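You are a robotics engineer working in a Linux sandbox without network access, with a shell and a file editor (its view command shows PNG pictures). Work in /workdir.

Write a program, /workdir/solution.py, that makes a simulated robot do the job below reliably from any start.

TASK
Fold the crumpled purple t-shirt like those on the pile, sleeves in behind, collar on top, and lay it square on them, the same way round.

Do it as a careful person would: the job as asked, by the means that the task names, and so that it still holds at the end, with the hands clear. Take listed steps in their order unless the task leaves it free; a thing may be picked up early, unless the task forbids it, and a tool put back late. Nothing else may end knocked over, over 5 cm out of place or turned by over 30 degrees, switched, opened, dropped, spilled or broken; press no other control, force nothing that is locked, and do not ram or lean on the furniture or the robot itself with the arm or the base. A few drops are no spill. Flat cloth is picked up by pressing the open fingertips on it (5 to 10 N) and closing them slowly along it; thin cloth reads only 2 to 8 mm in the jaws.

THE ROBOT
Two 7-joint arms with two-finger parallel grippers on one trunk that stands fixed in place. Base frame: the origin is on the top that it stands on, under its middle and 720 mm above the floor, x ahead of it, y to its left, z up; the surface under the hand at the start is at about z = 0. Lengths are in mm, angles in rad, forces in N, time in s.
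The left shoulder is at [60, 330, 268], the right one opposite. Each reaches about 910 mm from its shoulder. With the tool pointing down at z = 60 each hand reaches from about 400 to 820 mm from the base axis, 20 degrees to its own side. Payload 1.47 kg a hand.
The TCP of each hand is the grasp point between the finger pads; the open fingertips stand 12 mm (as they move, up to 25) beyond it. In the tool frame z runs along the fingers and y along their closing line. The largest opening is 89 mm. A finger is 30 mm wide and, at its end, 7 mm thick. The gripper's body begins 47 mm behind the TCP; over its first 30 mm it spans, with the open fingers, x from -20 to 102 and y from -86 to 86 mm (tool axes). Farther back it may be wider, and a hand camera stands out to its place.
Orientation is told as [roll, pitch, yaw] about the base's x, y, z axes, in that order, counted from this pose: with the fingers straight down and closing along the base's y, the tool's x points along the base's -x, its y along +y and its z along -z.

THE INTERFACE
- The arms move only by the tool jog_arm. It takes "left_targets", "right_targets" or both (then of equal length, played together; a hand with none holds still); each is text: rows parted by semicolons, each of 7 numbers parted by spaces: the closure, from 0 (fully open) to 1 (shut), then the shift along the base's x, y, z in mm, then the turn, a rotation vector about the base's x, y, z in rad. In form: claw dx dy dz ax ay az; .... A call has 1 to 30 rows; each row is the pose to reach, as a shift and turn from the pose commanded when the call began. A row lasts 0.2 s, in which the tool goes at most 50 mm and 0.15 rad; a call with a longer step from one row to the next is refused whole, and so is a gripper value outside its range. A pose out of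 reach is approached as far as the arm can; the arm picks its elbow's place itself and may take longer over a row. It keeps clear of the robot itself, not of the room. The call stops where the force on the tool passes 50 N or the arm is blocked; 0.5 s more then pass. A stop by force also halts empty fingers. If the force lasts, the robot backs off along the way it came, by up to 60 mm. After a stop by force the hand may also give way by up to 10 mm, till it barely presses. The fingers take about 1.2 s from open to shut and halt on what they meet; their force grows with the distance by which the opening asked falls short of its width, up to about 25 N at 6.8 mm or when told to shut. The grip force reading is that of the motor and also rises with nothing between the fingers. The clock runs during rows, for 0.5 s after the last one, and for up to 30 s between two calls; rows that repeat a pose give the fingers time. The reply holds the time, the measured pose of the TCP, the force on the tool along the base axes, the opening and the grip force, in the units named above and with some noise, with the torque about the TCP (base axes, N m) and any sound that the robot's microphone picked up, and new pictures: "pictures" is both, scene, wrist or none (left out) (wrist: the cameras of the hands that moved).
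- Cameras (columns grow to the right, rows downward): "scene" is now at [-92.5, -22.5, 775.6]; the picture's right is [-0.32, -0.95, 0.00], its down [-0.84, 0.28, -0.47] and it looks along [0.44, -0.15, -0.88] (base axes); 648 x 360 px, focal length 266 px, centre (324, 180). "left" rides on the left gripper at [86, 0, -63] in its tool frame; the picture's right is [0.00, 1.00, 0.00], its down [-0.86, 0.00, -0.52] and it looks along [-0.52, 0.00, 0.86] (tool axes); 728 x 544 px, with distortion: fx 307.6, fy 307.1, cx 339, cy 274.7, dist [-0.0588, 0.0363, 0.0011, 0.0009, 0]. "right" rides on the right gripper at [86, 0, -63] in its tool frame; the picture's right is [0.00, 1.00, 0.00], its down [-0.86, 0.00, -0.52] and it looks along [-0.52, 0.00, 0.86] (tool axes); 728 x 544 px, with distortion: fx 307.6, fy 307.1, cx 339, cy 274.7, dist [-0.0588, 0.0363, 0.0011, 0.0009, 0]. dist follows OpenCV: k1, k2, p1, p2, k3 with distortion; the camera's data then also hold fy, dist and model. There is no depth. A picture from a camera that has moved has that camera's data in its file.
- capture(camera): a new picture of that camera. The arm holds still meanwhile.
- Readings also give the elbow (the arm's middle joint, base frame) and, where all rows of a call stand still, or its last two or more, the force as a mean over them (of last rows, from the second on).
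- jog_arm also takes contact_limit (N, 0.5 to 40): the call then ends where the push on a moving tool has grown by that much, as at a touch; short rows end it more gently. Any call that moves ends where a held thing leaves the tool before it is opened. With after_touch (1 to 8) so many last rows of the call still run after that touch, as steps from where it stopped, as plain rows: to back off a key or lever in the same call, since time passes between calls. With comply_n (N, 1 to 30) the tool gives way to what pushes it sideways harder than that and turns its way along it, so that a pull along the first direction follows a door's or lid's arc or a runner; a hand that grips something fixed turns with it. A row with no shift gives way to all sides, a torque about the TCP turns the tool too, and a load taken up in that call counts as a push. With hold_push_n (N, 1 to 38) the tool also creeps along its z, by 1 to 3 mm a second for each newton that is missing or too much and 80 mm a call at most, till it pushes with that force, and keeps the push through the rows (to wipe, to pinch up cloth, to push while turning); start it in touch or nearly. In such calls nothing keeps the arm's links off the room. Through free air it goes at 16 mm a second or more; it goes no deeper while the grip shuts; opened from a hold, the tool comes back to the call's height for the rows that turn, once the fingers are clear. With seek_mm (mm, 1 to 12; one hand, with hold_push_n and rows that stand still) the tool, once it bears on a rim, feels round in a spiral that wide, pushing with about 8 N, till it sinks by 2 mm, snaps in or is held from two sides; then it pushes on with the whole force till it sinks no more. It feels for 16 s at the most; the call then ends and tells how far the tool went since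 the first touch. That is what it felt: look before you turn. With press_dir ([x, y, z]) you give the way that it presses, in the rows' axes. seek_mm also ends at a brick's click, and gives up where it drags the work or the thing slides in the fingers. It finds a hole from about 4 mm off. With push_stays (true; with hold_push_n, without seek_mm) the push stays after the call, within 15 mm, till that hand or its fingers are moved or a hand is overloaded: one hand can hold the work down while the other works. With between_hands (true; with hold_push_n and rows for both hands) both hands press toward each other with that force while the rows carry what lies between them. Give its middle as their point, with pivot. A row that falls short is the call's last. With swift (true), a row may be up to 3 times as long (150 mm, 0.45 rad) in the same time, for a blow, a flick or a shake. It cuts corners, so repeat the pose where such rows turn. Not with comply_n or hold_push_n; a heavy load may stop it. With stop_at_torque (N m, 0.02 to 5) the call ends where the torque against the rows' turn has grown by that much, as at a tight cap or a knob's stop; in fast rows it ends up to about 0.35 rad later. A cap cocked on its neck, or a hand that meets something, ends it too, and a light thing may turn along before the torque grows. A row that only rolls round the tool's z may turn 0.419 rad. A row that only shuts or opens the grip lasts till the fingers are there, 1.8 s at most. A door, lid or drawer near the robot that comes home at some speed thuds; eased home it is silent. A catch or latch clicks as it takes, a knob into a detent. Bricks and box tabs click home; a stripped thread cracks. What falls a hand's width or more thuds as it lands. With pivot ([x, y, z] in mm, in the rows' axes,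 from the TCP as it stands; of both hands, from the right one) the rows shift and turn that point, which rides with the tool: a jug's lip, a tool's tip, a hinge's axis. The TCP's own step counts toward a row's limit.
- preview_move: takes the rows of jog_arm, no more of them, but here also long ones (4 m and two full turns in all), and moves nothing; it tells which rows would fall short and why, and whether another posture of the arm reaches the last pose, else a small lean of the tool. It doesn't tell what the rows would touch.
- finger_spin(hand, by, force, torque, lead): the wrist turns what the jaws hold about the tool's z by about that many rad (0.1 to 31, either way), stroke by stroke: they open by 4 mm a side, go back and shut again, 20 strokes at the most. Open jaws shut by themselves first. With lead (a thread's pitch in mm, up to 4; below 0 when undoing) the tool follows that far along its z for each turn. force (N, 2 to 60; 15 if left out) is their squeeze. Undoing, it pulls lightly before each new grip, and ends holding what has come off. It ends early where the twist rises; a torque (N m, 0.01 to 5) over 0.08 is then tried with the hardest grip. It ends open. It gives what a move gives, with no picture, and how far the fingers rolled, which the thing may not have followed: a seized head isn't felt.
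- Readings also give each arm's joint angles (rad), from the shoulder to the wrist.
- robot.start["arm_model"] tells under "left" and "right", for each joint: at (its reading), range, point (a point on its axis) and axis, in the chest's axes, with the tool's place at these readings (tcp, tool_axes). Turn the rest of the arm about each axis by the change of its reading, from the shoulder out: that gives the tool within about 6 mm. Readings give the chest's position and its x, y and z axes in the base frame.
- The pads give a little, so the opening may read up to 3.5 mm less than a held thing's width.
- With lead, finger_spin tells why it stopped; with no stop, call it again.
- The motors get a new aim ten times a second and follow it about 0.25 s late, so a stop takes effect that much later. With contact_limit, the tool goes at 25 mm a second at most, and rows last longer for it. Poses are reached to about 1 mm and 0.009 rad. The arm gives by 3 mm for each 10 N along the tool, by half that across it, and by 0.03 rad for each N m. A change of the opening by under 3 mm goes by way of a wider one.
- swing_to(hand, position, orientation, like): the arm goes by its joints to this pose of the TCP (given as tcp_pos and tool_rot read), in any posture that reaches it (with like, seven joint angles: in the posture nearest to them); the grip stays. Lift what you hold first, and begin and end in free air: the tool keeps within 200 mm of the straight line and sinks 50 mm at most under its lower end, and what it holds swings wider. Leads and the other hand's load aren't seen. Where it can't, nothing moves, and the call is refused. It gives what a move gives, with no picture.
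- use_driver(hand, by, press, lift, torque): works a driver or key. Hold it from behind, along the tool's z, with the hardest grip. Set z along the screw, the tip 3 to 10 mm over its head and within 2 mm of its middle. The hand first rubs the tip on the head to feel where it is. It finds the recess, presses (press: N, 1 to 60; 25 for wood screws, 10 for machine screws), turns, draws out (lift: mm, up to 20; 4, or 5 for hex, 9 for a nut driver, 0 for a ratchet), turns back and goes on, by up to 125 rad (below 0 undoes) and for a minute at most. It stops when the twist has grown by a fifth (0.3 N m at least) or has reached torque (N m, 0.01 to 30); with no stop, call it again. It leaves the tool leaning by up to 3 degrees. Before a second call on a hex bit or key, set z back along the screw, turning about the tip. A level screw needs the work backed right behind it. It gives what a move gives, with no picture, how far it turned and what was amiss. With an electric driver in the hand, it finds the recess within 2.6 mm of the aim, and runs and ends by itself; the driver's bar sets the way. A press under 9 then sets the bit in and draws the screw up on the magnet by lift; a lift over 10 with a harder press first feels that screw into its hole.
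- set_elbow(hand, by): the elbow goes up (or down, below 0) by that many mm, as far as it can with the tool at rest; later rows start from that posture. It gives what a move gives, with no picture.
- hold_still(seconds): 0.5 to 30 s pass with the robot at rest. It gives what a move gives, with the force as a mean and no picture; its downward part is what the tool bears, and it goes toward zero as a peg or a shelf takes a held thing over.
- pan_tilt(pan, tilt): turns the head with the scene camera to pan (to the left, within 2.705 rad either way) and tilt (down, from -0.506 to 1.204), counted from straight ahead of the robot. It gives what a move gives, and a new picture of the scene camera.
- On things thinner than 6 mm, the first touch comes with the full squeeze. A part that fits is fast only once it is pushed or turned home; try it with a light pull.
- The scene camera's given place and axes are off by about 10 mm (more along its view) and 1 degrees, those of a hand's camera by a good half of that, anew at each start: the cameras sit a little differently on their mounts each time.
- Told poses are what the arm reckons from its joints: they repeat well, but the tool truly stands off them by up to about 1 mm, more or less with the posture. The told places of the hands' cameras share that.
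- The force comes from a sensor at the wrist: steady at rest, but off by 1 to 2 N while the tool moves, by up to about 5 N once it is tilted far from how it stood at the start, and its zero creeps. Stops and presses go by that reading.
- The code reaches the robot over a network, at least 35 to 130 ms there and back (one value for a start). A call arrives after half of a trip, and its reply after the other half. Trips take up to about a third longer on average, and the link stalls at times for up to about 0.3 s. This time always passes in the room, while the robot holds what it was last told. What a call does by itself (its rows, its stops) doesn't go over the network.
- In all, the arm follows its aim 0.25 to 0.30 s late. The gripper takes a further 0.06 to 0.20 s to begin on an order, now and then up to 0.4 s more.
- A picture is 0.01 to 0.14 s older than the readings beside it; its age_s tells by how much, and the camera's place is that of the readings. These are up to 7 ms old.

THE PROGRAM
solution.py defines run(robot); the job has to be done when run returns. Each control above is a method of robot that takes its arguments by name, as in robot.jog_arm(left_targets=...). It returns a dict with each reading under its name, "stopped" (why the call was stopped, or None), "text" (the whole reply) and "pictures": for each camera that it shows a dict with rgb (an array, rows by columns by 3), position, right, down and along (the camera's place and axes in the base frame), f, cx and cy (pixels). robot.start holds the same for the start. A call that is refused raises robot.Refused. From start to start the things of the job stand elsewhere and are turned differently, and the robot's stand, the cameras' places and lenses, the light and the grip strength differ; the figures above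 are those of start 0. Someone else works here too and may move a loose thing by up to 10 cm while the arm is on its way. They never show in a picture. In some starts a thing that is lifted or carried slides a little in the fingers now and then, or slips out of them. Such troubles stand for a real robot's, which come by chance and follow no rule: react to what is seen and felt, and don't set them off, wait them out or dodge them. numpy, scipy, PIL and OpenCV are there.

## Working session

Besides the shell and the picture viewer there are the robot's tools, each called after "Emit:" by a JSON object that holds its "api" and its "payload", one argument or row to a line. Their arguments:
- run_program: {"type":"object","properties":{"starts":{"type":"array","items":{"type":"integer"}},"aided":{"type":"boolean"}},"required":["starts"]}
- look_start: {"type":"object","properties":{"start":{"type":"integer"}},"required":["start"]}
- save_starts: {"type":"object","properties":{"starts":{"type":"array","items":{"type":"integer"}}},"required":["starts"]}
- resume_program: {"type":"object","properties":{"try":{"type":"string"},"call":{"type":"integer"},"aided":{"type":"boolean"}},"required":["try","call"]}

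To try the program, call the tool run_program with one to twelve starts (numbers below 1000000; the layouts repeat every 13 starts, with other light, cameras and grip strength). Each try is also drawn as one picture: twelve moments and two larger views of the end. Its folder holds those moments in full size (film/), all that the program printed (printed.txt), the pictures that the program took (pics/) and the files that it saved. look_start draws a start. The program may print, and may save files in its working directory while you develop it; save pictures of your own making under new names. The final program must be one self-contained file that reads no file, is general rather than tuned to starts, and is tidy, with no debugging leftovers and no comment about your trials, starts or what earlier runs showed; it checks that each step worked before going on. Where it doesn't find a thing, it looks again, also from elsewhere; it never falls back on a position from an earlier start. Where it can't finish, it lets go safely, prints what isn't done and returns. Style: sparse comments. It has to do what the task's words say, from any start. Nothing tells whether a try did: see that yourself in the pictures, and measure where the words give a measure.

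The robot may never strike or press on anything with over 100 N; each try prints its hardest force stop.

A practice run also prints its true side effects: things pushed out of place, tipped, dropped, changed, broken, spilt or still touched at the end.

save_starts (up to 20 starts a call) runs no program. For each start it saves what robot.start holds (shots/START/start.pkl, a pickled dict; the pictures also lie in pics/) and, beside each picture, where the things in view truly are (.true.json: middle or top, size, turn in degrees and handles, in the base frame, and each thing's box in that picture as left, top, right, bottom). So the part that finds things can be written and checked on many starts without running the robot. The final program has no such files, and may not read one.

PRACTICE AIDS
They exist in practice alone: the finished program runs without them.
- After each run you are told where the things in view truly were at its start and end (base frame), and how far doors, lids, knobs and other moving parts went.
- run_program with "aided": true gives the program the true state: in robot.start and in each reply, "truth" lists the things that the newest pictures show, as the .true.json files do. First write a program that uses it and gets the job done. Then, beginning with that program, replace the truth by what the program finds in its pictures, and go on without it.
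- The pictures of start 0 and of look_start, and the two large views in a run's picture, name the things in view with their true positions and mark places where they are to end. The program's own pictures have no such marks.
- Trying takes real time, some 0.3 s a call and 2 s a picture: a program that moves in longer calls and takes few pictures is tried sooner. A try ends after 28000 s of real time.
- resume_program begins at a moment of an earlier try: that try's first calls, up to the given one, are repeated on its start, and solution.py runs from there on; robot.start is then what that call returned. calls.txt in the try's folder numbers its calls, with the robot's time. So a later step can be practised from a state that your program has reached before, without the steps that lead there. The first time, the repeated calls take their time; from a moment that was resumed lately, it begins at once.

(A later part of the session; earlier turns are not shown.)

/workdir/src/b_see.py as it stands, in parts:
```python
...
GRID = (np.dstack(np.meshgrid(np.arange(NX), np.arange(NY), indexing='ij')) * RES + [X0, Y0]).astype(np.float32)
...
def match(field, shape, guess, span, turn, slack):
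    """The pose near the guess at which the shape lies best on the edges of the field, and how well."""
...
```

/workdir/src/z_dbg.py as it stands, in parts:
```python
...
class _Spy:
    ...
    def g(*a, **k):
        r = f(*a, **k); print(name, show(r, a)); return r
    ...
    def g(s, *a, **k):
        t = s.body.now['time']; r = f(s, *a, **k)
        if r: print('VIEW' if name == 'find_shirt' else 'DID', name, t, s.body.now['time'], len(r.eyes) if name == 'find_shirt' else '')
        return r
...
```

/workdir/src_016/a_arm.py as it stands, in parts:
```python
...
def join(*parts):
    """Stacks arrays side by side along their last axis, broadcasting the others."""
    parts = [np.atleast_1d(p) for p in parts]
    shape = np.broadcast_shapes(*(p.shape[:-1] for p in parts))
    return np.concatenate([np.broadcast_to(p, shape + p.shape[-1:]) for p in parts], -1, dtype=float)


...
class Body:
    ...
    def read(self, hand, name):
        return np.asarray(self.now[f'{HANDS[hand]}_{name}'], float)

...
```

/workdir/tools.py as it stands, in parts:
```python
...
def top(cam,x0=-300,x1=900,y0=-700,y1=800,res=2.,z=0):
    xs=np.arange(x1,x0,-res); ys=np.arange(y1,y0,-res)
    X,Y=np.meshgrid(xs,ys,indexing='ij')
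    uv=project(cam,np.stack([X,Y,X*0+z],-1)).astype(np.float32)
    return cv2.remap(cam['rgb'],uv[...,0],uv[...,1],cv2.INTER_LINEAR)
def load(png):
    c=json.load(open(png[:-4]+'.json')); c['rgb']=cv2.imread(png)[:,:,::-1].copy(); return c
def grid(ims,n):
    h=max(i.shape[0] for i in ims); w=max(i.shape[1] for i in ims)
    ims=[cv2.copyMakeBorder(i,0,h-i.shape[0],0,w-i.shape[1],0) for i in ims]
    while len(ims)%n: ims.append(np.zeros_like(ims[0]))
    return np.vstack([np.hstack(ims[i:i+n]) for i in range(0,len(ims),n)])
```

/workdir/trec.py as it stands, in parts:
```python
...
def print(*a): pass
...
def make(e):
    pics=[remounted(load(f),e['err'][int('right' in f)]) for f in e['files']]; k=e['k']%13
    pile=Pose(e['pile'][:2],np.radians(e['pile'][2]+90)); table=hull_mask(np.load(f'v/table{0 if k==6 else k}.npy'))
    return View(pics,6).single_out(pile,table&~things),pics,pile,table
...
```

View /workdir/v/a.png

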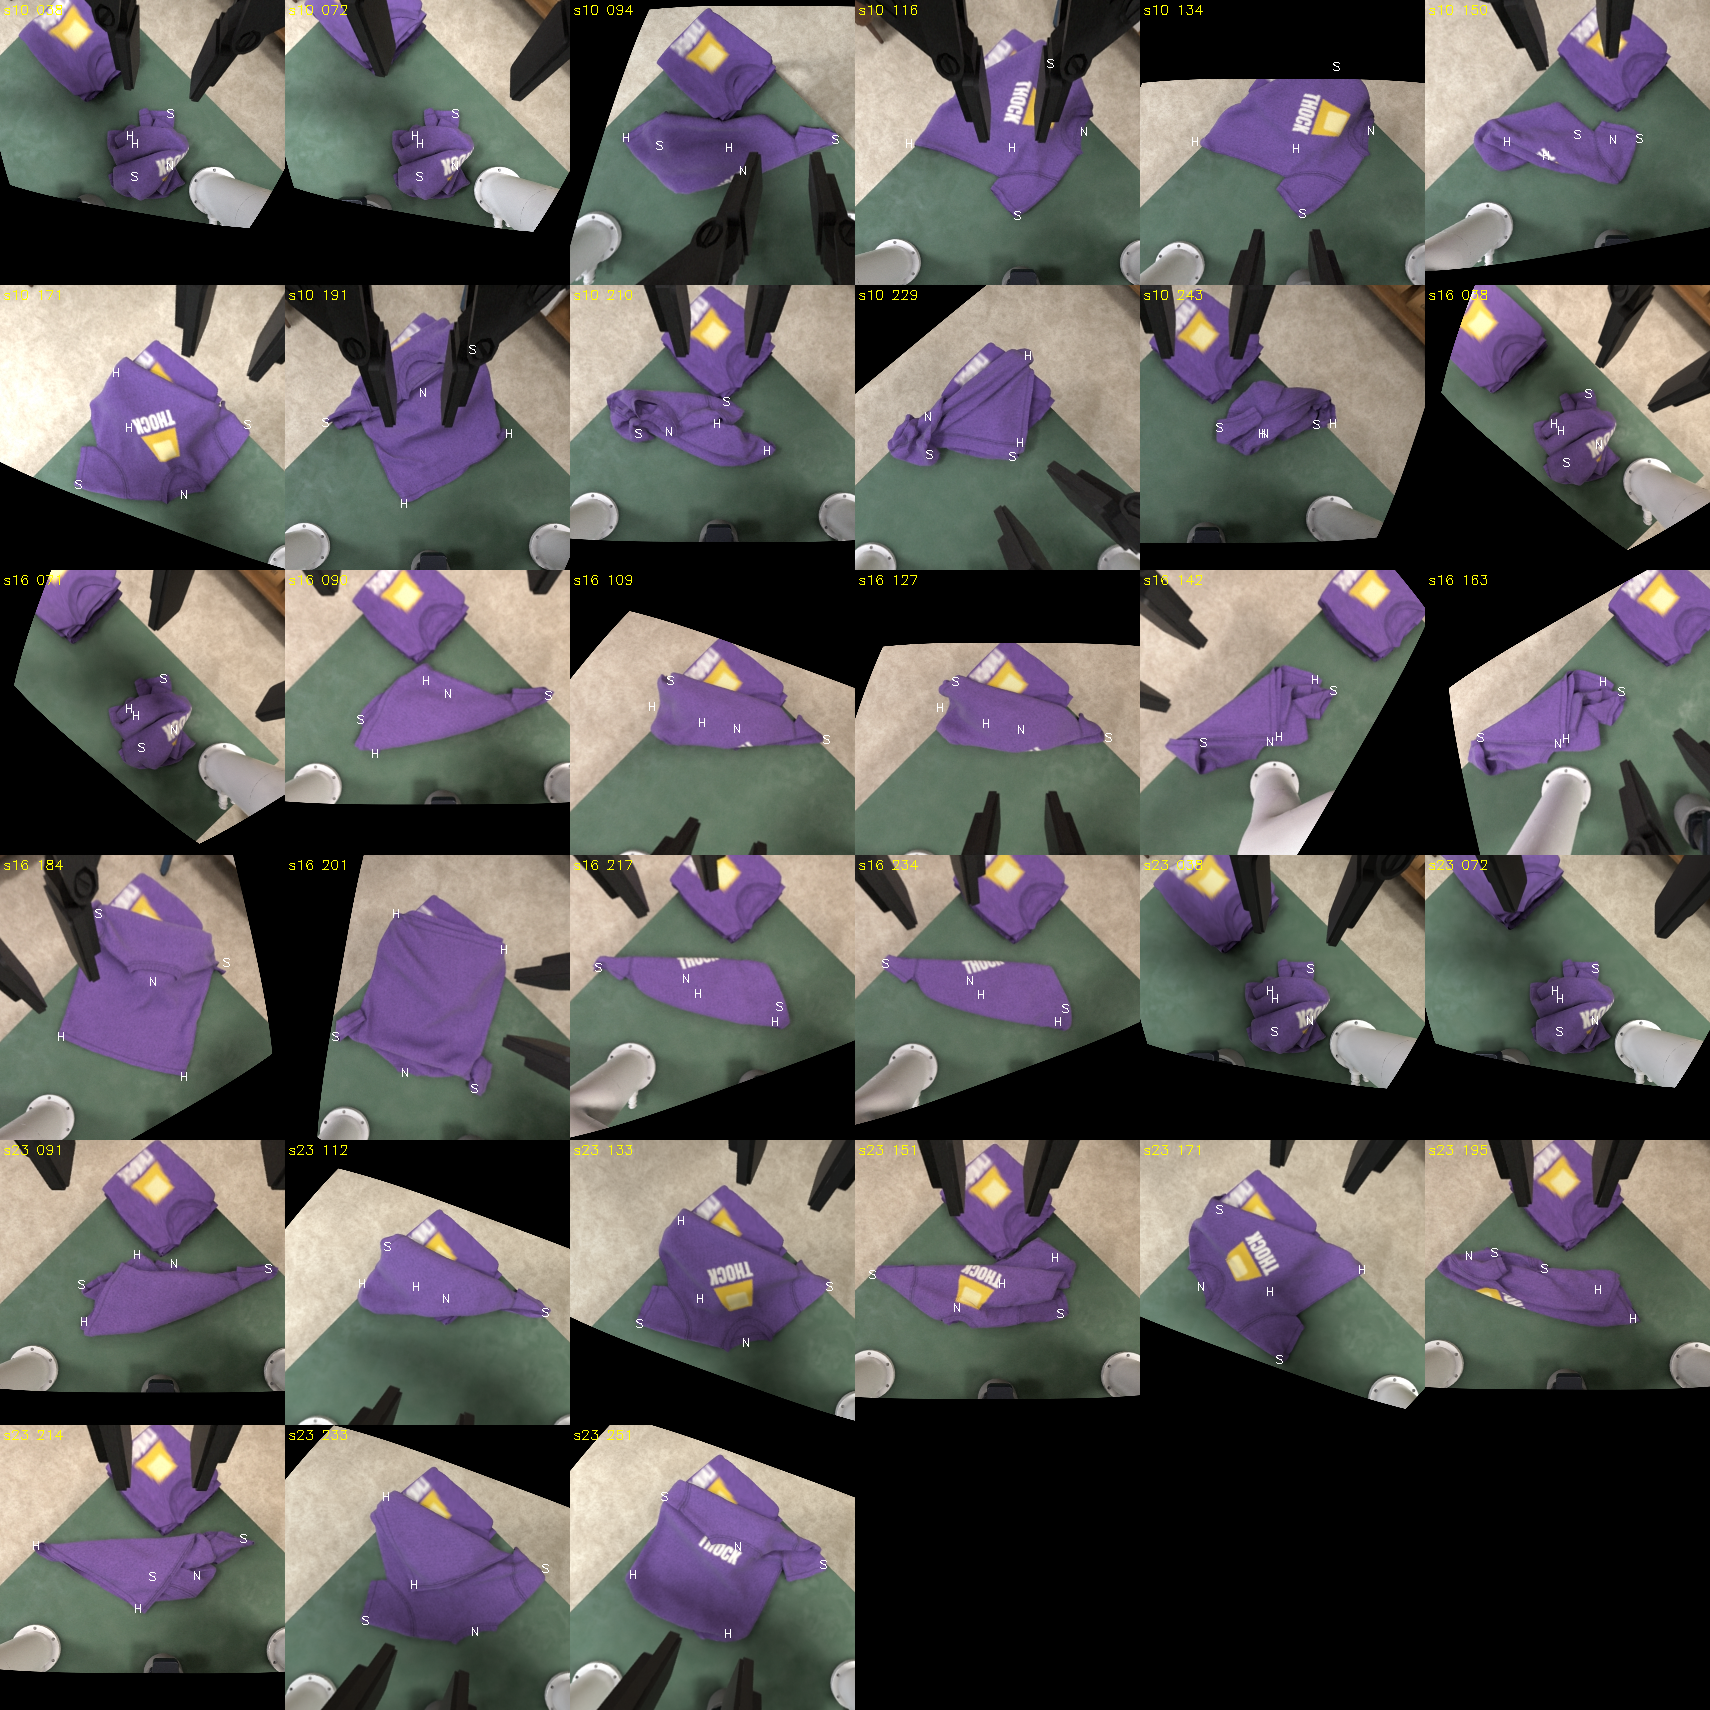

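View /workdir/v/b.png

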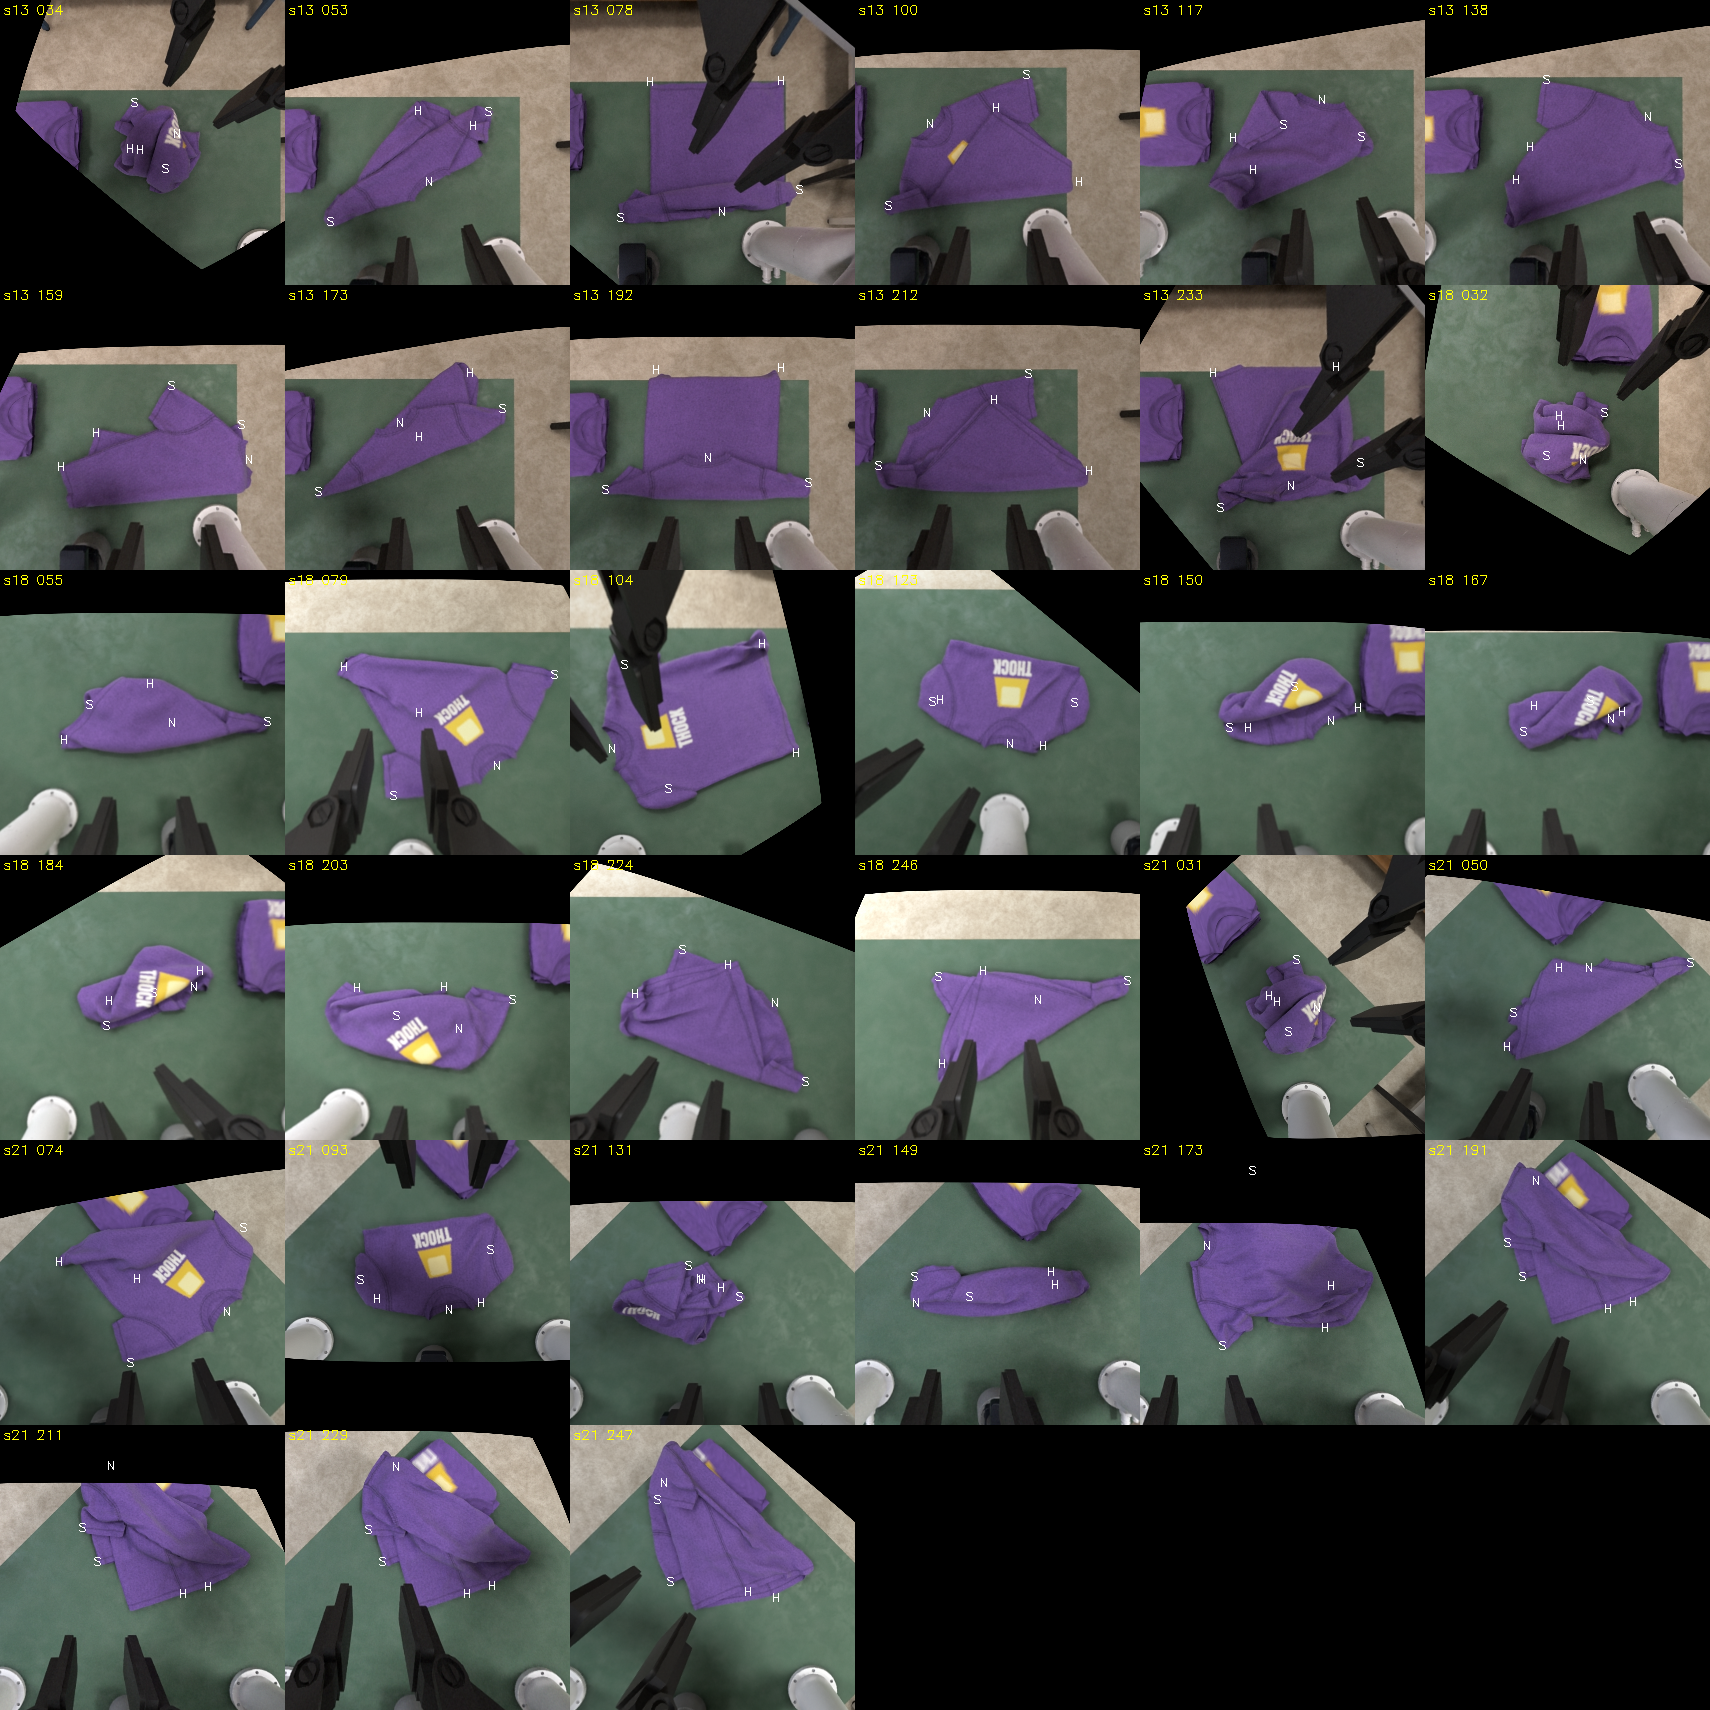

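```bash
cd /workdir && ls runs | sed 's/_start.*//' | uniq -c | tr '\n' ' '; sed -n 95,135p runs/019_start23/log.txt | cut -c1-260; cat tools.py | head -60
```

```text
      1 002       4 003       6 004      10 005       2 006       3 007       9 008       9 009       9 010      11 011       1 012      11 013      12 014      12 015      10 016       1 017       1 018      12 019 find_hem None
search 2.46 ground 0.05 [ 285. -345.] -84 [4.24 0.   0.  ]
why 2:strain0=2.0(q7 -0.8) 3:strain0=0.6(q7 -0.8)
search 1.08 ground 0.03 [ 314. -284.] -92 [  1.1   0.  110. ]
#57 swing_to real 2 t=105.2 L [339.6, 429.9, 525.5] g88.4 F[0.1, 0.2, 0.3] q3=-0.02 q7=-0.34 R [221.8, -170.6, 256.9] g88.9 F[0.2, 0.0, -0.1] q3=-0.01 q7=-2.40 
#58 swing_to real 2 t=108.1 L [339.7, 429.8, 525.3] g88.4 F[0.2, 0.5, -0.1] q3=-0.02 q7=-0.34 R [255.1, -210.6, 194.9] g88.9 F[0.1, 0.0, -0.1] q3=0.01 q7=-0.55 
   >> taken
   truth {'own_corners': [[201.0, -115.0, 1.0], [180.0, -128.0, 2.0], [95.0, -126.0, 1.0], [258.0, -221.0, 1.0]], 'neck': [123.0, -218.0, 2.0], 'lies_open': 0.21, 'top_z': 70.0, 'corners': [[71.0, -68.0, 13.0], [78.0, -255.0, 2.0], [268.0, -222.0, 13.0], [216.
   truth pile [498.0, 3.0, 31.0] 134.0
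   truth pile [492.0, 3.0, 10.0] 134.0
#60 jog_arm real 4 t=110.0 L [339.6, 429.8, 525.3] g88.4 F[0.0, 0.1, 0.1] q3=-0.02 q7=-0.34 R [254.5, -210.3, 30.6] g44.5 F[0.3, -0.3, 0.8] q3=0.01 q7=-0.55 
#61 jog_arm real 59 t=117.2 L [339.6, 429.9, 525.3] g88.4 F[0.2, 0.2, 0.1] q3=-0.02 q7=-0.34 R [255.6, -208.9, 27.0] g2.9 F[-1.1, -0.5, 7.9] q3=0.01 q7=-0.56 
#62 jog_arm real 46 t=124.0 L [339.7, 429.9, 525.3] g88.4 F[-0.1, 0.1, 0.0] q3=-0.02 q7=-0.34 R [327.9, 265.4, 611.8] g2.9 F[0.3, 0.3, -1.3] q3=0.38 q7=-0.51 
#63 jog_arm real 5 t=125.0 L [339.7, 429.8, 525.3] g88.4 F[-0.3, 0.1, 0.0] q3=-0.02 q7=-0.34 R [327.8, 265.4, 611.8] g2.9 F[0.5, 0.2, -1.1] q3=0.38 q7=-0.51 
#64 jog_arm real 39 t=131.7 L [339.6, 429.8, 525.3] g88.4 F[0.1, 0.1, -0.1] q3=-0.02 q7=-0.34 R [314.4, -284.1, 43.3] g2.9 F[-0.1, 0.6, -0.1] q3=-0.08 q7=-0.52 
#65 jog_arm real 10 t=133.1 L [339.6, 429.9, 525.3] g88.4 F[-0.1, 0.1, -0.1] q3=-0.02 q7=-0.34 R [314.4, -284.3, 43.1] g30.7 F[0.0, 0.2, -0.2] q3=-0.08 q7=-0.51 
#66 jog_arm real 10 t=134.8 L [339.7, 429.8, 525.3] g88.4 F[0.0, 0.2, 0.1] q3=-0.02 q7=-0.34 R [314.1, -283.7, 194.8] g30.7 F[0.1, 0.1, -0.6] q3=-0.05 q7=-0.50 
DID trail 101.9 134.8 
#67 swing_to real 2 t=136.9 L [403.5, 227.8, 478.9] g88.4 F[-0.1, 0.1, -0.2] q3=0.04 q7=-1.30 R [314.3, -283.9, 194.9] g30.7 F[0.2, 0.3, -0.5] q3=-0.06 q7=-0.50 
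#68 swing_to real 1 t=138.8 L [315.8, 0.6, 431.6] g88.4 F[-0.2, 0.5, 0.1] q3=0.27 q7=-2.31 R [314.3, -283.9, 194.9] g30.7 F[0.4, 0.1, -0.3] q3=-0.06 q7=-0.50 
#69 swing_to real 1 t=140.3 L [316.1, 0.9, 431.6] g88.4 F[-0.2, 0.2, -0.1] q3=0.27 q7=-2.31 R [339.9, -430.0, 354.8] g30.7 F[0.0, 0.0, -0.6] q3=-0.01 q7=-0.34 
   >> taken
   truth {'own_corners': [[354.0, 54.0, 3.0], [180.0, 192.0, 2.0], [276.0, 196.0, 16.0], [319.0, -290.0, 11.0]], 'neck': [332.0, -42.0, 3.0], 'lies_open': 0.33, 'top_z': 51.0, 'corners': [[153.0, 193.0, 15.0], [308.0, -287.0, 12.0], [330.0, -278.0, 16.0], [274
   truth pile [498.0, 3.0, 31.0] 134.0
VIEW find_shirt 134.8 140.3 1
face 0.0032845973419870196 [0. 0.] True
find_shoulders None
find_hem None
search 5.01 ground 2.88 [526. -63.] -25 [-1.   -1.57 -1.57]
why 
why 3:strain1=0.9(q7 1.9) 4:strain1=0.9(q7 1.9)
#71 swing_to real 3 t=145.1 L [308.1, 121.1, 313.7] g88.4 F[-0.1, 0.1, 0.0] q3=0.01 q7=-0.89 R [339.9, -429.9, 354.7] g30.7 F[0.0, 0.1, -0.2] q3=-0.01 q7=-0.34 
#72 swing_to real 2 t=147.6 L [264.7, 220.6, 194.9] g88.4 F[0.1, -0.3, 0.5] q3=0.02 q7=0.58 R [339.9, -429.9, 354.7] g30.7 F[0.3, 0.2, -0.3] q3=-0.01 q7=-0.34 
#73 swing_to real 1 t=149.0 L [264.7, 220.5, 195.1] g88.4 F[0.2, 0.4, 0.0] q3=0.02 q7=0.58 R [321.2, -317.4, 194.3] g30.7 F[0.1, 0.3, -0.3] q3=0.00 q7=-0.06 
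   >> taken
   truth {'own_corners': [[354.0, 54.0, 3.0], [180.0, 192.0, 2.0], [276.0, 196.0, 16.0], [319.0, -290.0, 11.0]], 'neck': [332.0, -42.0, 3.0], 'lies_open': 0.33, 'top_z': 51.0, 'corners': [[153.0, 193.0, 15.0], [308.0, -287.0, 12.0], [330.0, -278.0, 16.0], [274
   truth pile [498.0, 3.0, 31.0] 134.0
   truth pile [492.0, 3.0, 10.0] 134.0
#75 jog_arm real 5 t=151.2 L [266.8, 186.3, 30.6] g44.7 F[0.1, 0.0, 0.8] q3=0.13 q7=0.66 R [318.2, -283.3, 30.5] g44.7 F[0.1, 0.3, -0.1] q3=0.09 q7=0.03 
#76 jog_arm real 101 t=162.9 L [268.8, 184.6, 29.5] g3.9 F[-0.5, -0.8, 6.9] q3=0.12 q7=0.64 R [319.1, -282.9, 27.3] g3.1 F[0.2, 1.9, 5.8] q3=0.09 q7=0.02 
#77 jog_arm real 39 t=168.0 L [293.1, 301.5, 457.3] g3.9 F[0.0, -0.2, -0.4] q3=-0.24 q7=-0.05 R [96.8, -113.8, 457.1] g2.9 F[0.3, 0.6, -0.6] q3=0.46 q7=1.00 
import numpy as np, cv2, pickle, json
def project(cam,P):
    P=np.asarray(P,float); d=P-np.asarray(cam['position'])
    x=d@np.asarray(cam['right']); y=d@np.asarray(cam['down']); z=d@np.asarray(cam['along'])
    zz=np.maximum(z,1e-6); x=x/zz; y=y/zz
    ok=z>1
    if 'dist' in cam:
        k1,k2,p1,p2,k3=cam['dist']; r2=x*x+y*y; ok&=r2<3
        q=1+k1*r2+k2*r2*r2+k3*r2**3
        x,y=x*q+2*p1*x*y+p2*(r2+2*x*x), y*q+p1*(r2+2*y*y)+2*p2*x*y
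    u=cam['f']*x+cam['cx']; v=cam.get('fy',cam['f'])*y+cam['cy']
    return np.stack([np.where(ok,u,-1e4),np.where(ok,v,-1e4)],-1)
def top(cam,x0=-300,x1=900,y0=-700,y1=800,res=2.,z=0):
    xs=np.arange(x1,x0,-res); ys=np.arange(y1,y0,-res)
    X,Y=np.meshgrid(xs,ys,indexing='ij')
    uv=project(cam,np.stack([X,Y,X*0+z],-1)).astype(np.float32)
    return cv2.remap(cam['rgb'],uv[...,0],uv[...,1],cv2.INTER_LINEAR)
def load(png):
    c=json.load(open(png[:-4]+'.json')); c['rgb']=cv2.imread(png)[:,:,::-1].copy(); return c
def grid(ims,n):
    h=max(i.shape[0] for i in ims); w=max(i.shape[1] for i in ims)
    ims=[cv2.copyMakeBorder(i,0,h-i.shape[0],0,w-i.shape[1],0) for i in ims]
    while len(ims)%n: ims.append(np.zeros_like(ims[0]))
    return np.vstack([np.hstack(ims[i:i+n]) for i in range(0,len(ims),n)])
```

```bash
cd /workdir && grep -n 'VIEW find_shirt 2' runs/019_start18/log.txt | head; awk '/VIEW find_shirt 2[0-9.]* 228.9/,/fell short/' runs/019_start18/log.txt | grep -v truth | cut -c1-330
```

```text
181:VIEW find_shirt 220.2 228.9 1
218:VIEW find_shirt 288.4 291.3 1
VIEW find_shirt 220.2 228.9 1
half -241.04136773129125 12.109534423268952 1.8990167665169082 -183.31048903135 186.75289765498658 -208.47969070716277 230.87647421101414
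#98 swing_to real 2 t=230.8 L [340.3, 430.0, 354.6] g30.8 F[-0.1, -0.3, -0.2] q3=-0.01 q7=-0.33 R [339.8, -429.9, 354.9] g31.6 F[-0.1, -0.4, -0.1] q3=-0.01 q7=-0.34 
#99 swing_to real 3 t=233.2 L [340.1, 430.0, 354.9] g30.8 F[0.1, -0.2, -0.2] q3=-0.01 q7=-0.34 R [505.2, -315.4, 288.5] g31.6 F[-0.1, -0.4, -0.1] q3=-0.02 q7=-1.75 
   >> taken
side [28.67 25.23 31.12 27.47 11.72 17.03 15.42 26.08 12.57 10.18 12.31  0.67 10.13 20.37 20.82 31.18]
#101 swing_to real 1 t=234.8 L [307.8, 312.1, 274.8] g30.8 F[0.0, -0.2, 0.0] q3=0.01 q7=-0.06 R [504.8, -315.7, 288.6] g31.6 F[0.1, -0.6, -0.1] q3=-0.02 q7=-1.75 
#102 swing_to real 1 t=236.2 L [241.7, 231.0, 195.2] g30.8 F[0.2, -0.3, -0.3] q3=0.01 q7=0.36 R [504.8, -315.7, 288.6] g31.6 F[0.1, -0.5, -0.1] q3=-0.02 q7=-1.75 
#103 swing_to real 2 t=238.6 L [241.7, 231.2, 195.1] g30.8 F[0.1, -0.5, 0.1] q3=0.01 q7=0.36 R [556.6, -84.4, 242.1] g31.6 F[0.2, -0.4, -0.1] q3=0.03 q7=-0.35 
#104 swing_to real 2 t=240.8 L [241.7, 231.2, 195.1] g30.8 F[-0.1, -0.5, 0.0] q3=0.01 q7=0.36 R [478.7, 176.8, 193.5] g31.6 F[-0.1, -0.7, -0.3] q3=0.00 q7=0.93 
   >> taken
#106 jog_arm real 6 t=243.0 L [273.6, 225.1, 29.6] g53.6 F[-0.1, -0.4, 0.3] q3=0.02 q7=0.40 R [447.9, 186.3, 31.1] g53.6 F[-0.2, -0.1, 1.5] q3=0.03 q7=0.94 
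#107 jog_arm real 103 t=250.5 L [275.1, 225.0, 30.2] g6.8 F[0.8, -0.3, 5.1] q3=0.03 q7=0.40 R [447.9, 187.2, 31.6] g5.6 F[-0.9, -0.3, 6.3] q3=0.02 q7=0.94 
#108 jog_arm real 94 t=258.0 L [393.9, -91.1, 463.2] g6.4 F[0.5, -0.6, -0.1] q3=0.30 q7=0.70 R [560.7, -146.8, 461.6] g5.2 F[-0.8, -0.1, -0.4] q3=-0.24 q7=0.56 
#109 jog_arm real 36 t=261.2 L [424.3, -279.8, 455.6] g6.0 F[1.1, -0.4, 0.2] q3=0.30 q7=1.29 R [602.0, -292.5, 461.8] g5.2 F[-1.4, -0.5, 0.1] q3=-0.32 q7=0.04 
#110 jog_arm real 46 t=265.2 L [430.9, -112.6, 220.6] g6.0 F[-0.1, 0.0, -0.2] q3=0.26 q7=1.12 R [613.2, -119.6, 216.7] g5.2 F[0.0, -1.3, -0.4] q3=0.20 q7=0.37 
   >> left hand out of reach, approached as far as the arm can: row 13 (row 13: the arm would meet the other arm; short by 6.0 mm and 0.0 rad)
a move fell short
```

```bash
cd /workdir && grep -l 'fell short' runs/01[3-9]*/log.txt; grep -h 'would meet\|out of reach' runs/01[3-9]*/log.txt | cut -c1-200
cat > gaps.py <<'E'
import re,glob,sys,numpy as np
for run in sys.argv[1:]:
  for d in sorted(glob.glob(f'runs/{run}_start*')):
    L=open(d+'/log.txt').read().split('\n'); out=[]; pend=None; prev=(88,88)
    for l in L:
        if l.startswith('   truth {'): t=eval(l[9:])
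        m=re.match(r'#\d+ jog_arm .*L (\[.*?\]) g([\d.]+) .*R (\[.*?\]) g([\d.]+)',l)
        if m:
            P=[np.array(eval(m.group(i))) for i in (1,3)]; g=[float(m.group(i)) for i in (2,4)]
            s=''
            for h in (0,1):
                if prev[h]>40 and g[h]<25 and P[h][2]<110:
                    C=np.array(t['own_corners']+[t['neck']])[:,:2]; dd=np.hypot(*(C-P[h][:2]).T)
                    s+=f"({g[h]:.1f} "+' '.join(f"{'HHSSN'[i]}{dd[i]:.0f}" for i in np.argsort(dd) if dd[i]<75)+')'
            if s: pend=s
            prev=g
        if l.startswith('DID') or 'empty' in l:
            out.append((l.split()[1][:4].upper() if l[0]=='D' else 'EMPTY')+(pend or '')); pend=None
    print(d[5:],' '.join(out))
E
python gaps.py 016 019
```

```text
runs/015_start0/log.txt
runs/015_start1/log.txt
runs/015_start2/log.txt
runs/015_start3/log.txt
runs/015_start8/log.txt
runs/019_start18/log.txt
   >> right hand out of reach, approached as far as the arm can: row 4 (row 4: the arm would meet the robot's body; short by 32.0 mm and 0.105 rad)
   >> left hand out of reach, approached as far as the arm can: row 11 (row 11: the arm would meet the other arm; short by 5.0 mm and 0.0 rad) | stops so far: 1, the hardest at 50 N
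   >> left hand out of reach, approached as far as the arm can: row 3 (row 3: the arm would meet the other arm; short by 35.0 mm and 0.0 rad) | stops so far: 1, the hardest at 50 N
   >> right hand out of reach, approached as far as the arm can: row 1 (row 1: the arm would meet the robot's body; short by 23.0 mm and 0.0 rad)
   >> right hand out of reach, approached as far as the arm can: row 1 (row 1: the arm would meet the robot's body; short by 25.0 mm and 0.0 rad)
   >> right hand out of reach, approached as far as the arm can: row 20 (row 20: the arm would meet the robot's body; short by 18.0 mm and 0.052 rad)
   >> right hand out of reach, approached as far as the arm can: row 20 (row 20: the arm would meet the robot's body; short by 20.0 mm and 0.07 rad)
   >> right hand out of reach, approached as far as the arm can: row 20 (row 20: the arm would meet the robot's body; short by 19.0 mm and 0.07 rad)
   >> right hand out of reach, approached as far as the arm can: row 20 (row 20: the arm would meet the robot's body; short by 28.0 mm and 0.087 rad)
   >> right hand out of reach, approached as far as the arm can: row 20 (row 20: the arm would meet the robot's body; short by 11.0 mm and 0.035 rad)
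   >> right hand out of reach, approached as far as the arm can: row 20 (row 20: the arm would meet the robot's body; short by 21.0 mm and 0.07 rad)
   >> right hand out of reach, approached as far as the arm can: row 1 (row 1: the arm would meet the robot's body; short by 20.0 mm and 0.0 rad)
   >> right hand out of reach, approached as far as the arm can: row 4 (row 4: the arm would meet the robot's body; short by 15.0 mm and 0.07 rad)
   >> left hand out of reach, approached as far as the arm can: row 8 (row 8: the arm would meet the robot's body; short by 15.0 mm and 0.105 rad)
   >> left hand out of reach, approached as far as the arm can: row 8 (row 8: the arm would meet the robot's body; short by 15.0 mm and 0.087 rad)
   >> left hand out of reach, approached as far as the arm can: row 8 (row 8: the arm would meet the robot's body; short by 11.0 mm and 0.07 rad)
   >> left hand out of reach, approached as far as the arm can: row 4 (row 4: the arm would meet the robot's body; short by 22.0 mm and 0.105 rad)
   >> right hand out of reach, approached as far as the arm can: row 11 (row 11: the arm would meet the robot's body; short by 2.0 mm and 0.052 rad) | stops so far: 1
   >> right hand out of reach, approached as far as the arm can: row 8 (row 8: the arm would meet the robot's body; short by 3.0 mm and 0.035 rad) | stops so far: 1
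   >> right hand out of reach, approached as far as the arm can: row 7 (row 7: the arm would meet the robot's body; short by 9.0 mm and 0.0 rad) | stops so far: 1
   >> left hand out of reach, approached as far as the arm can: row 13 (row 13: the arm would meet the other arm; short by 6.0 mm and 0.0 rad)
016_start0 TRAI(3.7 S14) SPRE(4.3 S13)(4.0 S13 H74) FLAT(4.7 H30)(3.1 H22) FOLD(3.7 )(4.0 ) SPRE(4.3 S19 H33)(3.7 S33)
016_start1 TRAI(2.4 S9) SPRE(2.7 S11)(5.3 S13) FLAT(4.1 H28)(4.1 H17) FOLD(3.6 )(4.1 ) FOLD(8.0 )(7.1 H63)
016_start11 TRAI(3.0 S11) FLAT(3.4 )(4.6 H70 H74) FOLD(3.4 )(4.2 ) SPRE(4.6 S11 H66)(4.9 S36 H57) FLAT(3.4 H25)(3.4 H22) FOLD(4.9 )(4.9 ) SPRE(4.2 H34 S39)(4.2 ) TRAI(2.3 H15 S42)
016_start12 TRAI(2.3 S17) SPRE(6.9 H11)(3.7 S9) FLAT(3.7 H69)(2.3 ) FOLD(5.3 )(3.9 ) SPRE(4.4 S36 H39)(4.4 S29) FLAT(4.4 H18)(3.7 H23) FOLD(4.4 )(4.4 ) FOLD(6.9 H52)(6.0 )
016_start2 TRAI(3.6 S10) SPRE(3.6 S6)(4.1 S15) FLAT(3.2 H28)(3.2 H22) FOLD(4.1 )(3.6 ) FOLD(7.1 )(6.9 S72 H73)
016_start4 TRAI(3.6 S9) SPRE(3.6 S4)(3.6 S5) FLAT(2.4 H27)(3.3 H18) FLAT(3.3 )(3.9 ) FOLD(3.6 )(3.6 ) FLAT(2.7 H55)(4.5 H51) FOLD(3.9 S74)(3.9 ) SPRE(4.8 )(6.3 H38 S39)
016_start5 TRAI(2.7 S9) SPRE(4.1 H19)(3.2 S10) FLAT(3.6 )(3.6 ) FOLD(4.4 )(3.6 ) SPRE(4.8 S24 H57)(4.1 S10 H56) FLAT(4.4 H28)(3.6 H14) FOLD(3.2 )(4.4 ) FOLD(7.7 H67)(6.5 )
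016_start7 TRAI(3.5 S11) SPRE(3.1 S7)(3.1 S19) FLAT(4.5 H20)(2.8 H20) FOLD(3.8 )(3.5 ) SPRE(4.5 S34 H44)(3.5 ) TRAI(3.1 H12) SPRE(3.5 H4)(3.8 S16 N63) FLAT(3.5 H72)(3.8 )
016_start8 TRAI(2.9 S11) SPRE(4.0 H14)(3.6 S8) FLAT(3.6 )(3.6 ) FOLD(4.3 )(4.0 ) SPRE(6.0 S9)(4.0 S35 H64) FLAT(4.0 H14)(3.6 H19) FOLD(3.6 )(3.6 ) FOLD(6.5 )(6.0 H63)
016_start9 TRAI(5.2 S11) FLAT(4.4 )(4.0 H72) FOLD(4.4 )(4.0 ) SPRE(4.0 S38)(4.4 H36 S51) FOLD(4.0 )(4.0 ) FOLD(6.8 )(6.0 H71)
019_start10 MAKE TRAI(2.4 S13) SPRE(4.0 H19 S73)(3.6 S16) EMPTY(2.8 H29)(0.0 N61) TRAI(3.6 ) SPRE(3.6 H69)(4.8 S20 N50) SPRE(3.2 S12)(2.0 S24) TRAI(2.4 ) SPRE(4.4 )(4.8 H6) TRAI(4.4 ) EMPTY(0.0 H65 S65)
019_start13 TRAI(2.8 S12) SPRE(4.3 S8)(4.1 S7 H48) SPRE(3.2 S10)(4.3 H19) TRAI(4.3 H61) SPRE(4.3 )(3.6 S29) SPRE(3.6 )(3.2 N58) TRAI(3.2 S13) SPRE(3.2 S12)(3.6 S15) SPRE(4.1 S11)(2.0 H30) FLAT(4.3 S64)(4.8 H53) FOLD(3.2 )(4.8 )
019_start15 TRAI(3.5 S11) SPRE(2.7 S14)(4.1 H36) FLAT(4.1 )(3.2 ) FOLD(4.3 )(3.5 ) FLAT(4.9 H38)(4.1 ) FLAT(6.5 H17)(4.9 S75) SPRE(4.1 S56)(4.3 S20) FOLD(3.5 )(4.1 ) FOLD(7.3 )(6.8 H64)
019_start16 MAKE TRAI(3.0 S8) SPRE(5.3 S12)(2.7 S7) EMPTY(0.0 H26 S56)(4.2 S30) TRAI(1.9 ) EMPTY(0.0 )(3.4 S14 H55) SPRE(6.5 S47)(4.2 S18 H58) FLAT(4.2 H20)(3.0 H20) TRAI(4.6 S12) EMPTY(0.0 S10)(3.4 H24 S39) SPRE(2.7 S9)(3.4 H22 S38)
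019_start17 TRAI(2.8 S9) SPRE(2.8 S10)(4.5 S9 H71) FLAT(4.8 H24)(3.6 H13) FOLD(4.8 )(2.8 ) FOLD(5.9 )(6.7 H63)
019_start18 TRAI(2.3 S11) SPRE(3.6 H19)(3.2 S12) FLAT(4.8 )(3.6 ) FOLD(4.0 )(3.6 ) TRAI(7.2 ) TRAI(6.0 H32 N33) TRAI(3.6 H66) SPRE(3.2 )(3.6 S20) SPRE(3.2 S13)(4.0 S17) TRAI(4.0 )
019_start19 TRAI(2.8 S10) SPRE(3.5 S12)(4.0 S9) FLAT(4.0 H20)(4.0 H31) FOLD(3.5 )(4.0 ) FOLD(7.5 )(7.5 H43)
019_start20 TRAI(2.8 S11) SPRE(3.2 S12)(3.6 S56) FLAT(3.2 )(2.4 H71) FOLD(3.6 )(3.6 ) EMPTY(0.0 N55 H74) FOLD(6.0 )(6.0 )
019_start21 TRAI(2.9 S12) SPRE(4.8 H17)(3.5 S12) FOLD(4.8 H62)(4.0 ) FOLD(7.3 )(6.4 H25) TRAI(3.5 ) TRAI(4.8 H28 N29 S47 H57) SPRE(3.3 N16 S51)(4.4 H65) SPRE(3.5 N64)(5.3 ) EMPTY(0.0 N47) TRAI(2.0 ) SPRE(2.4 )(4.0 ) EMPTY(0.0 N35 S74)(3.5 )
019_start23 MAKE TRAI(2.9 S12) SPRE(3.9 S13)(3.1 S7) SPRE(4.7 H30)(2.9 S15) TRAI(3.6 S17) SPRE(3.6 S17)(4.4 H27) TRAI(3.1 H19) SPRE(3.1 H8)(3.6 S7) SPRE(3.1 S18)(2.9 S30) TRAI(3.6 )
019_start24 TRAI(3.2 S9) SPRE(2.8 S7)(3.6 S18) FLAT(3.6 H24)(5.2 H17) FOLD(4.8 )(4.4 ) FOLD(6.0 )(6.8 H73)
019_start3 MAKE TRAI(2.7 S11) SPRE(3.7 S15)(6.1 S16) FLAT(4.4 H24)(4.1 H19) FOLD(4.1 )(2.7 ) FOLD(6.1 )(7.1 H72)
```

```bash
cd /workdir && cat > big.py <<'E'
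import sys,pickle
from trec import *
S=pickle.load(open('set.pkl','rb')); ims=[]
for e in S:
    if e['name'] not in sys.argv[2].split(','): continue
    v,pics,pile,table=make(e)
    c=GRID[v.cloth]; c=(c.min(0)+c.max(0))/2; R=300; res=1
    im=top(pics[0],c[0]-R,c[0]+R,c[1]-R,c[1]+R,res,6)[:,:,::-1].copy()
    ims.append(np.clip(im*1.5,0,255).astype(np.uint8))
cv2.imwrite(sys.argv[1],grid(ims,3))
E
python big.py v/a.png "19s23 233,19s23 251,19s21 191,19s18 203,19s16 142,19s13 117"
```

```text
(no output)
```

View /workdir/v/a.png

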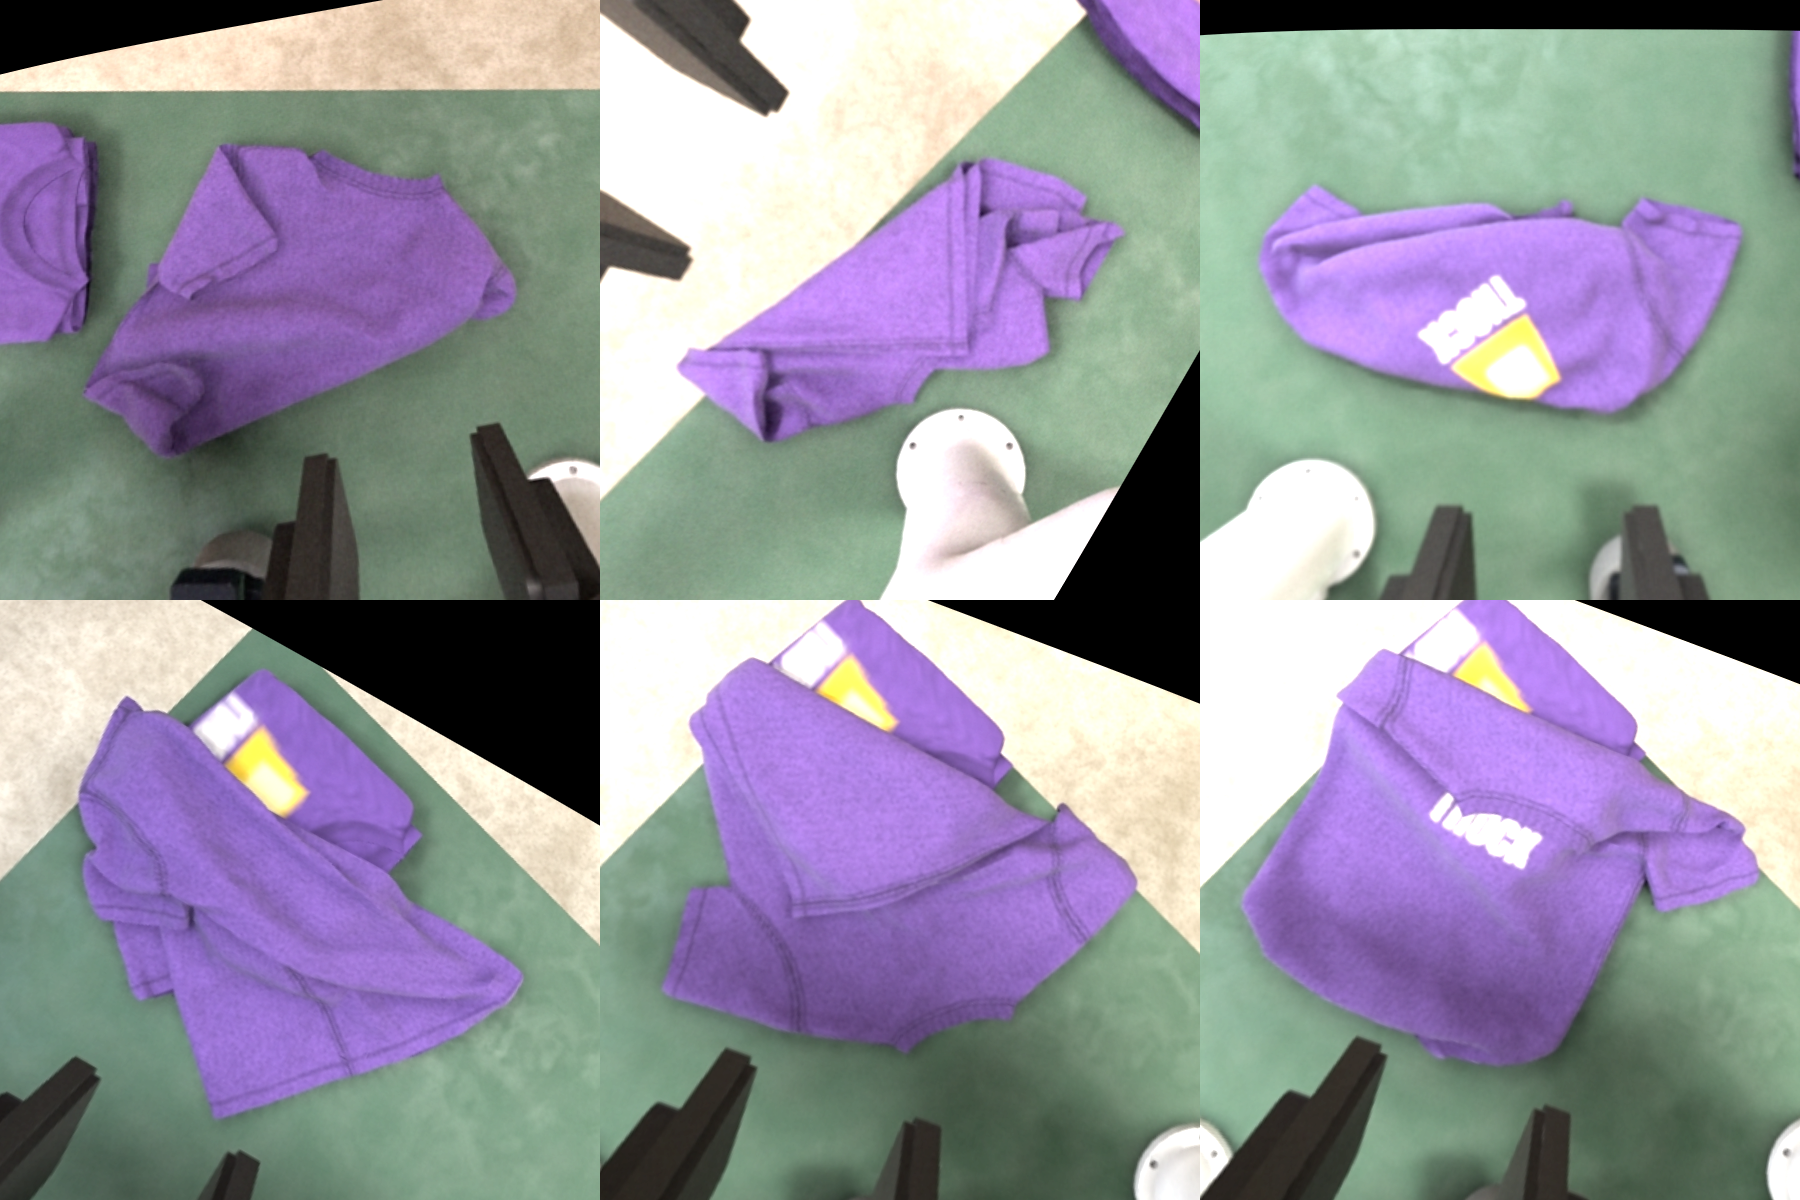

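```bash
cd /workdir && for r in 011 013 014 015; do d=$(ls -d runs/${r}_start* | head -1); echo $d; grep -c 'VIEW' $d/log.txt; grep -m2 'VIEW\|mount_err' $d/log.txt; grep -m1 'truth pile' $d/log.txt;  grep -m2 'DID' $d/log.txt; done; cat trec2.py | head -30; ls v/table*
```

```text
runs/011_start103
0
runs/013_start103
0
runs/014_start0
0
   truth pile [349.0, 256.0, 31.0] -179.0
runs/015_start0
0
mount_errors [[ -0.14   0.27   0.29  -2.1    3.92  -5.7 ]
   truth pile [349.0, 256.0, 31.0] -179.0
import sys,pickle
from tools import *
S=pickle.load(open('set.pkl','rb')); R={}
for p in (0,1): R.update(pickle.load(open(f'/tmp/rec{p}.pkl','rb')))
G={'face':[],'hem':[],'sh':[],'none':[]}
for f,(cs,neck,pile,err) in S.items():
    if f not in R: continue
    r,log=R[f]; kind=next((n for n in r if r[n]),'none')
    c=cs[:,:2].mean(0); Q=370; res=4.0
    im=top(load(f),c[0]-Q,c[0]+Q,c[1]-Q,c[1]+Q,res,6)[:,:,::-1].copy()
    px=lambda p:(int((c[1]+Q-p[1])/res),int((c[0]+Q-p[0])/res))
    for n,(s,l),col in (('face',(153,-241),(0,255,0)),('hem',(150,-450),(0,0,255)),('sh',(130,-52),(255,255,0))):
        if r.get(n):
            at,a=r[n]; L=np.array([np.cos(a),np.sin(a)]); Sv=np.array([L[1],-L[0]])
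            for m in (1,-1): cv2.circle(im,px(at+m*s*Sv+l*L),3,col,-1)
    name=f.split('/')[1][:3][1:]+'s'+f.split('start')[1].split('/')[0]+' '+f.split('/')[-1][:3]
    cv2.putText(im,name,(3,12),0,0.4,(0,255,255),1); G[kind].append(im)
    if len(sys.argv)>1 and any(a in name for a in sys.argv[1:]): print(name,'|'.join(log))
print({k:len(v) for k,v in G.items()})
cv2.imwrite('v/a.png',grid(G['face']+G['hem']+G['sh'],10)); cv2.imwrite('v/b.png',grid(G['none'],12))
v/table0.npy
v/table1.npy
v/table10.npy
v/table11.npy
v/table12.npy
v/table2.npy
v/table3.npy
v/table4.npy
v/table5.npy
v/table7.npy
v/table8.npy
v/table9.npy
```

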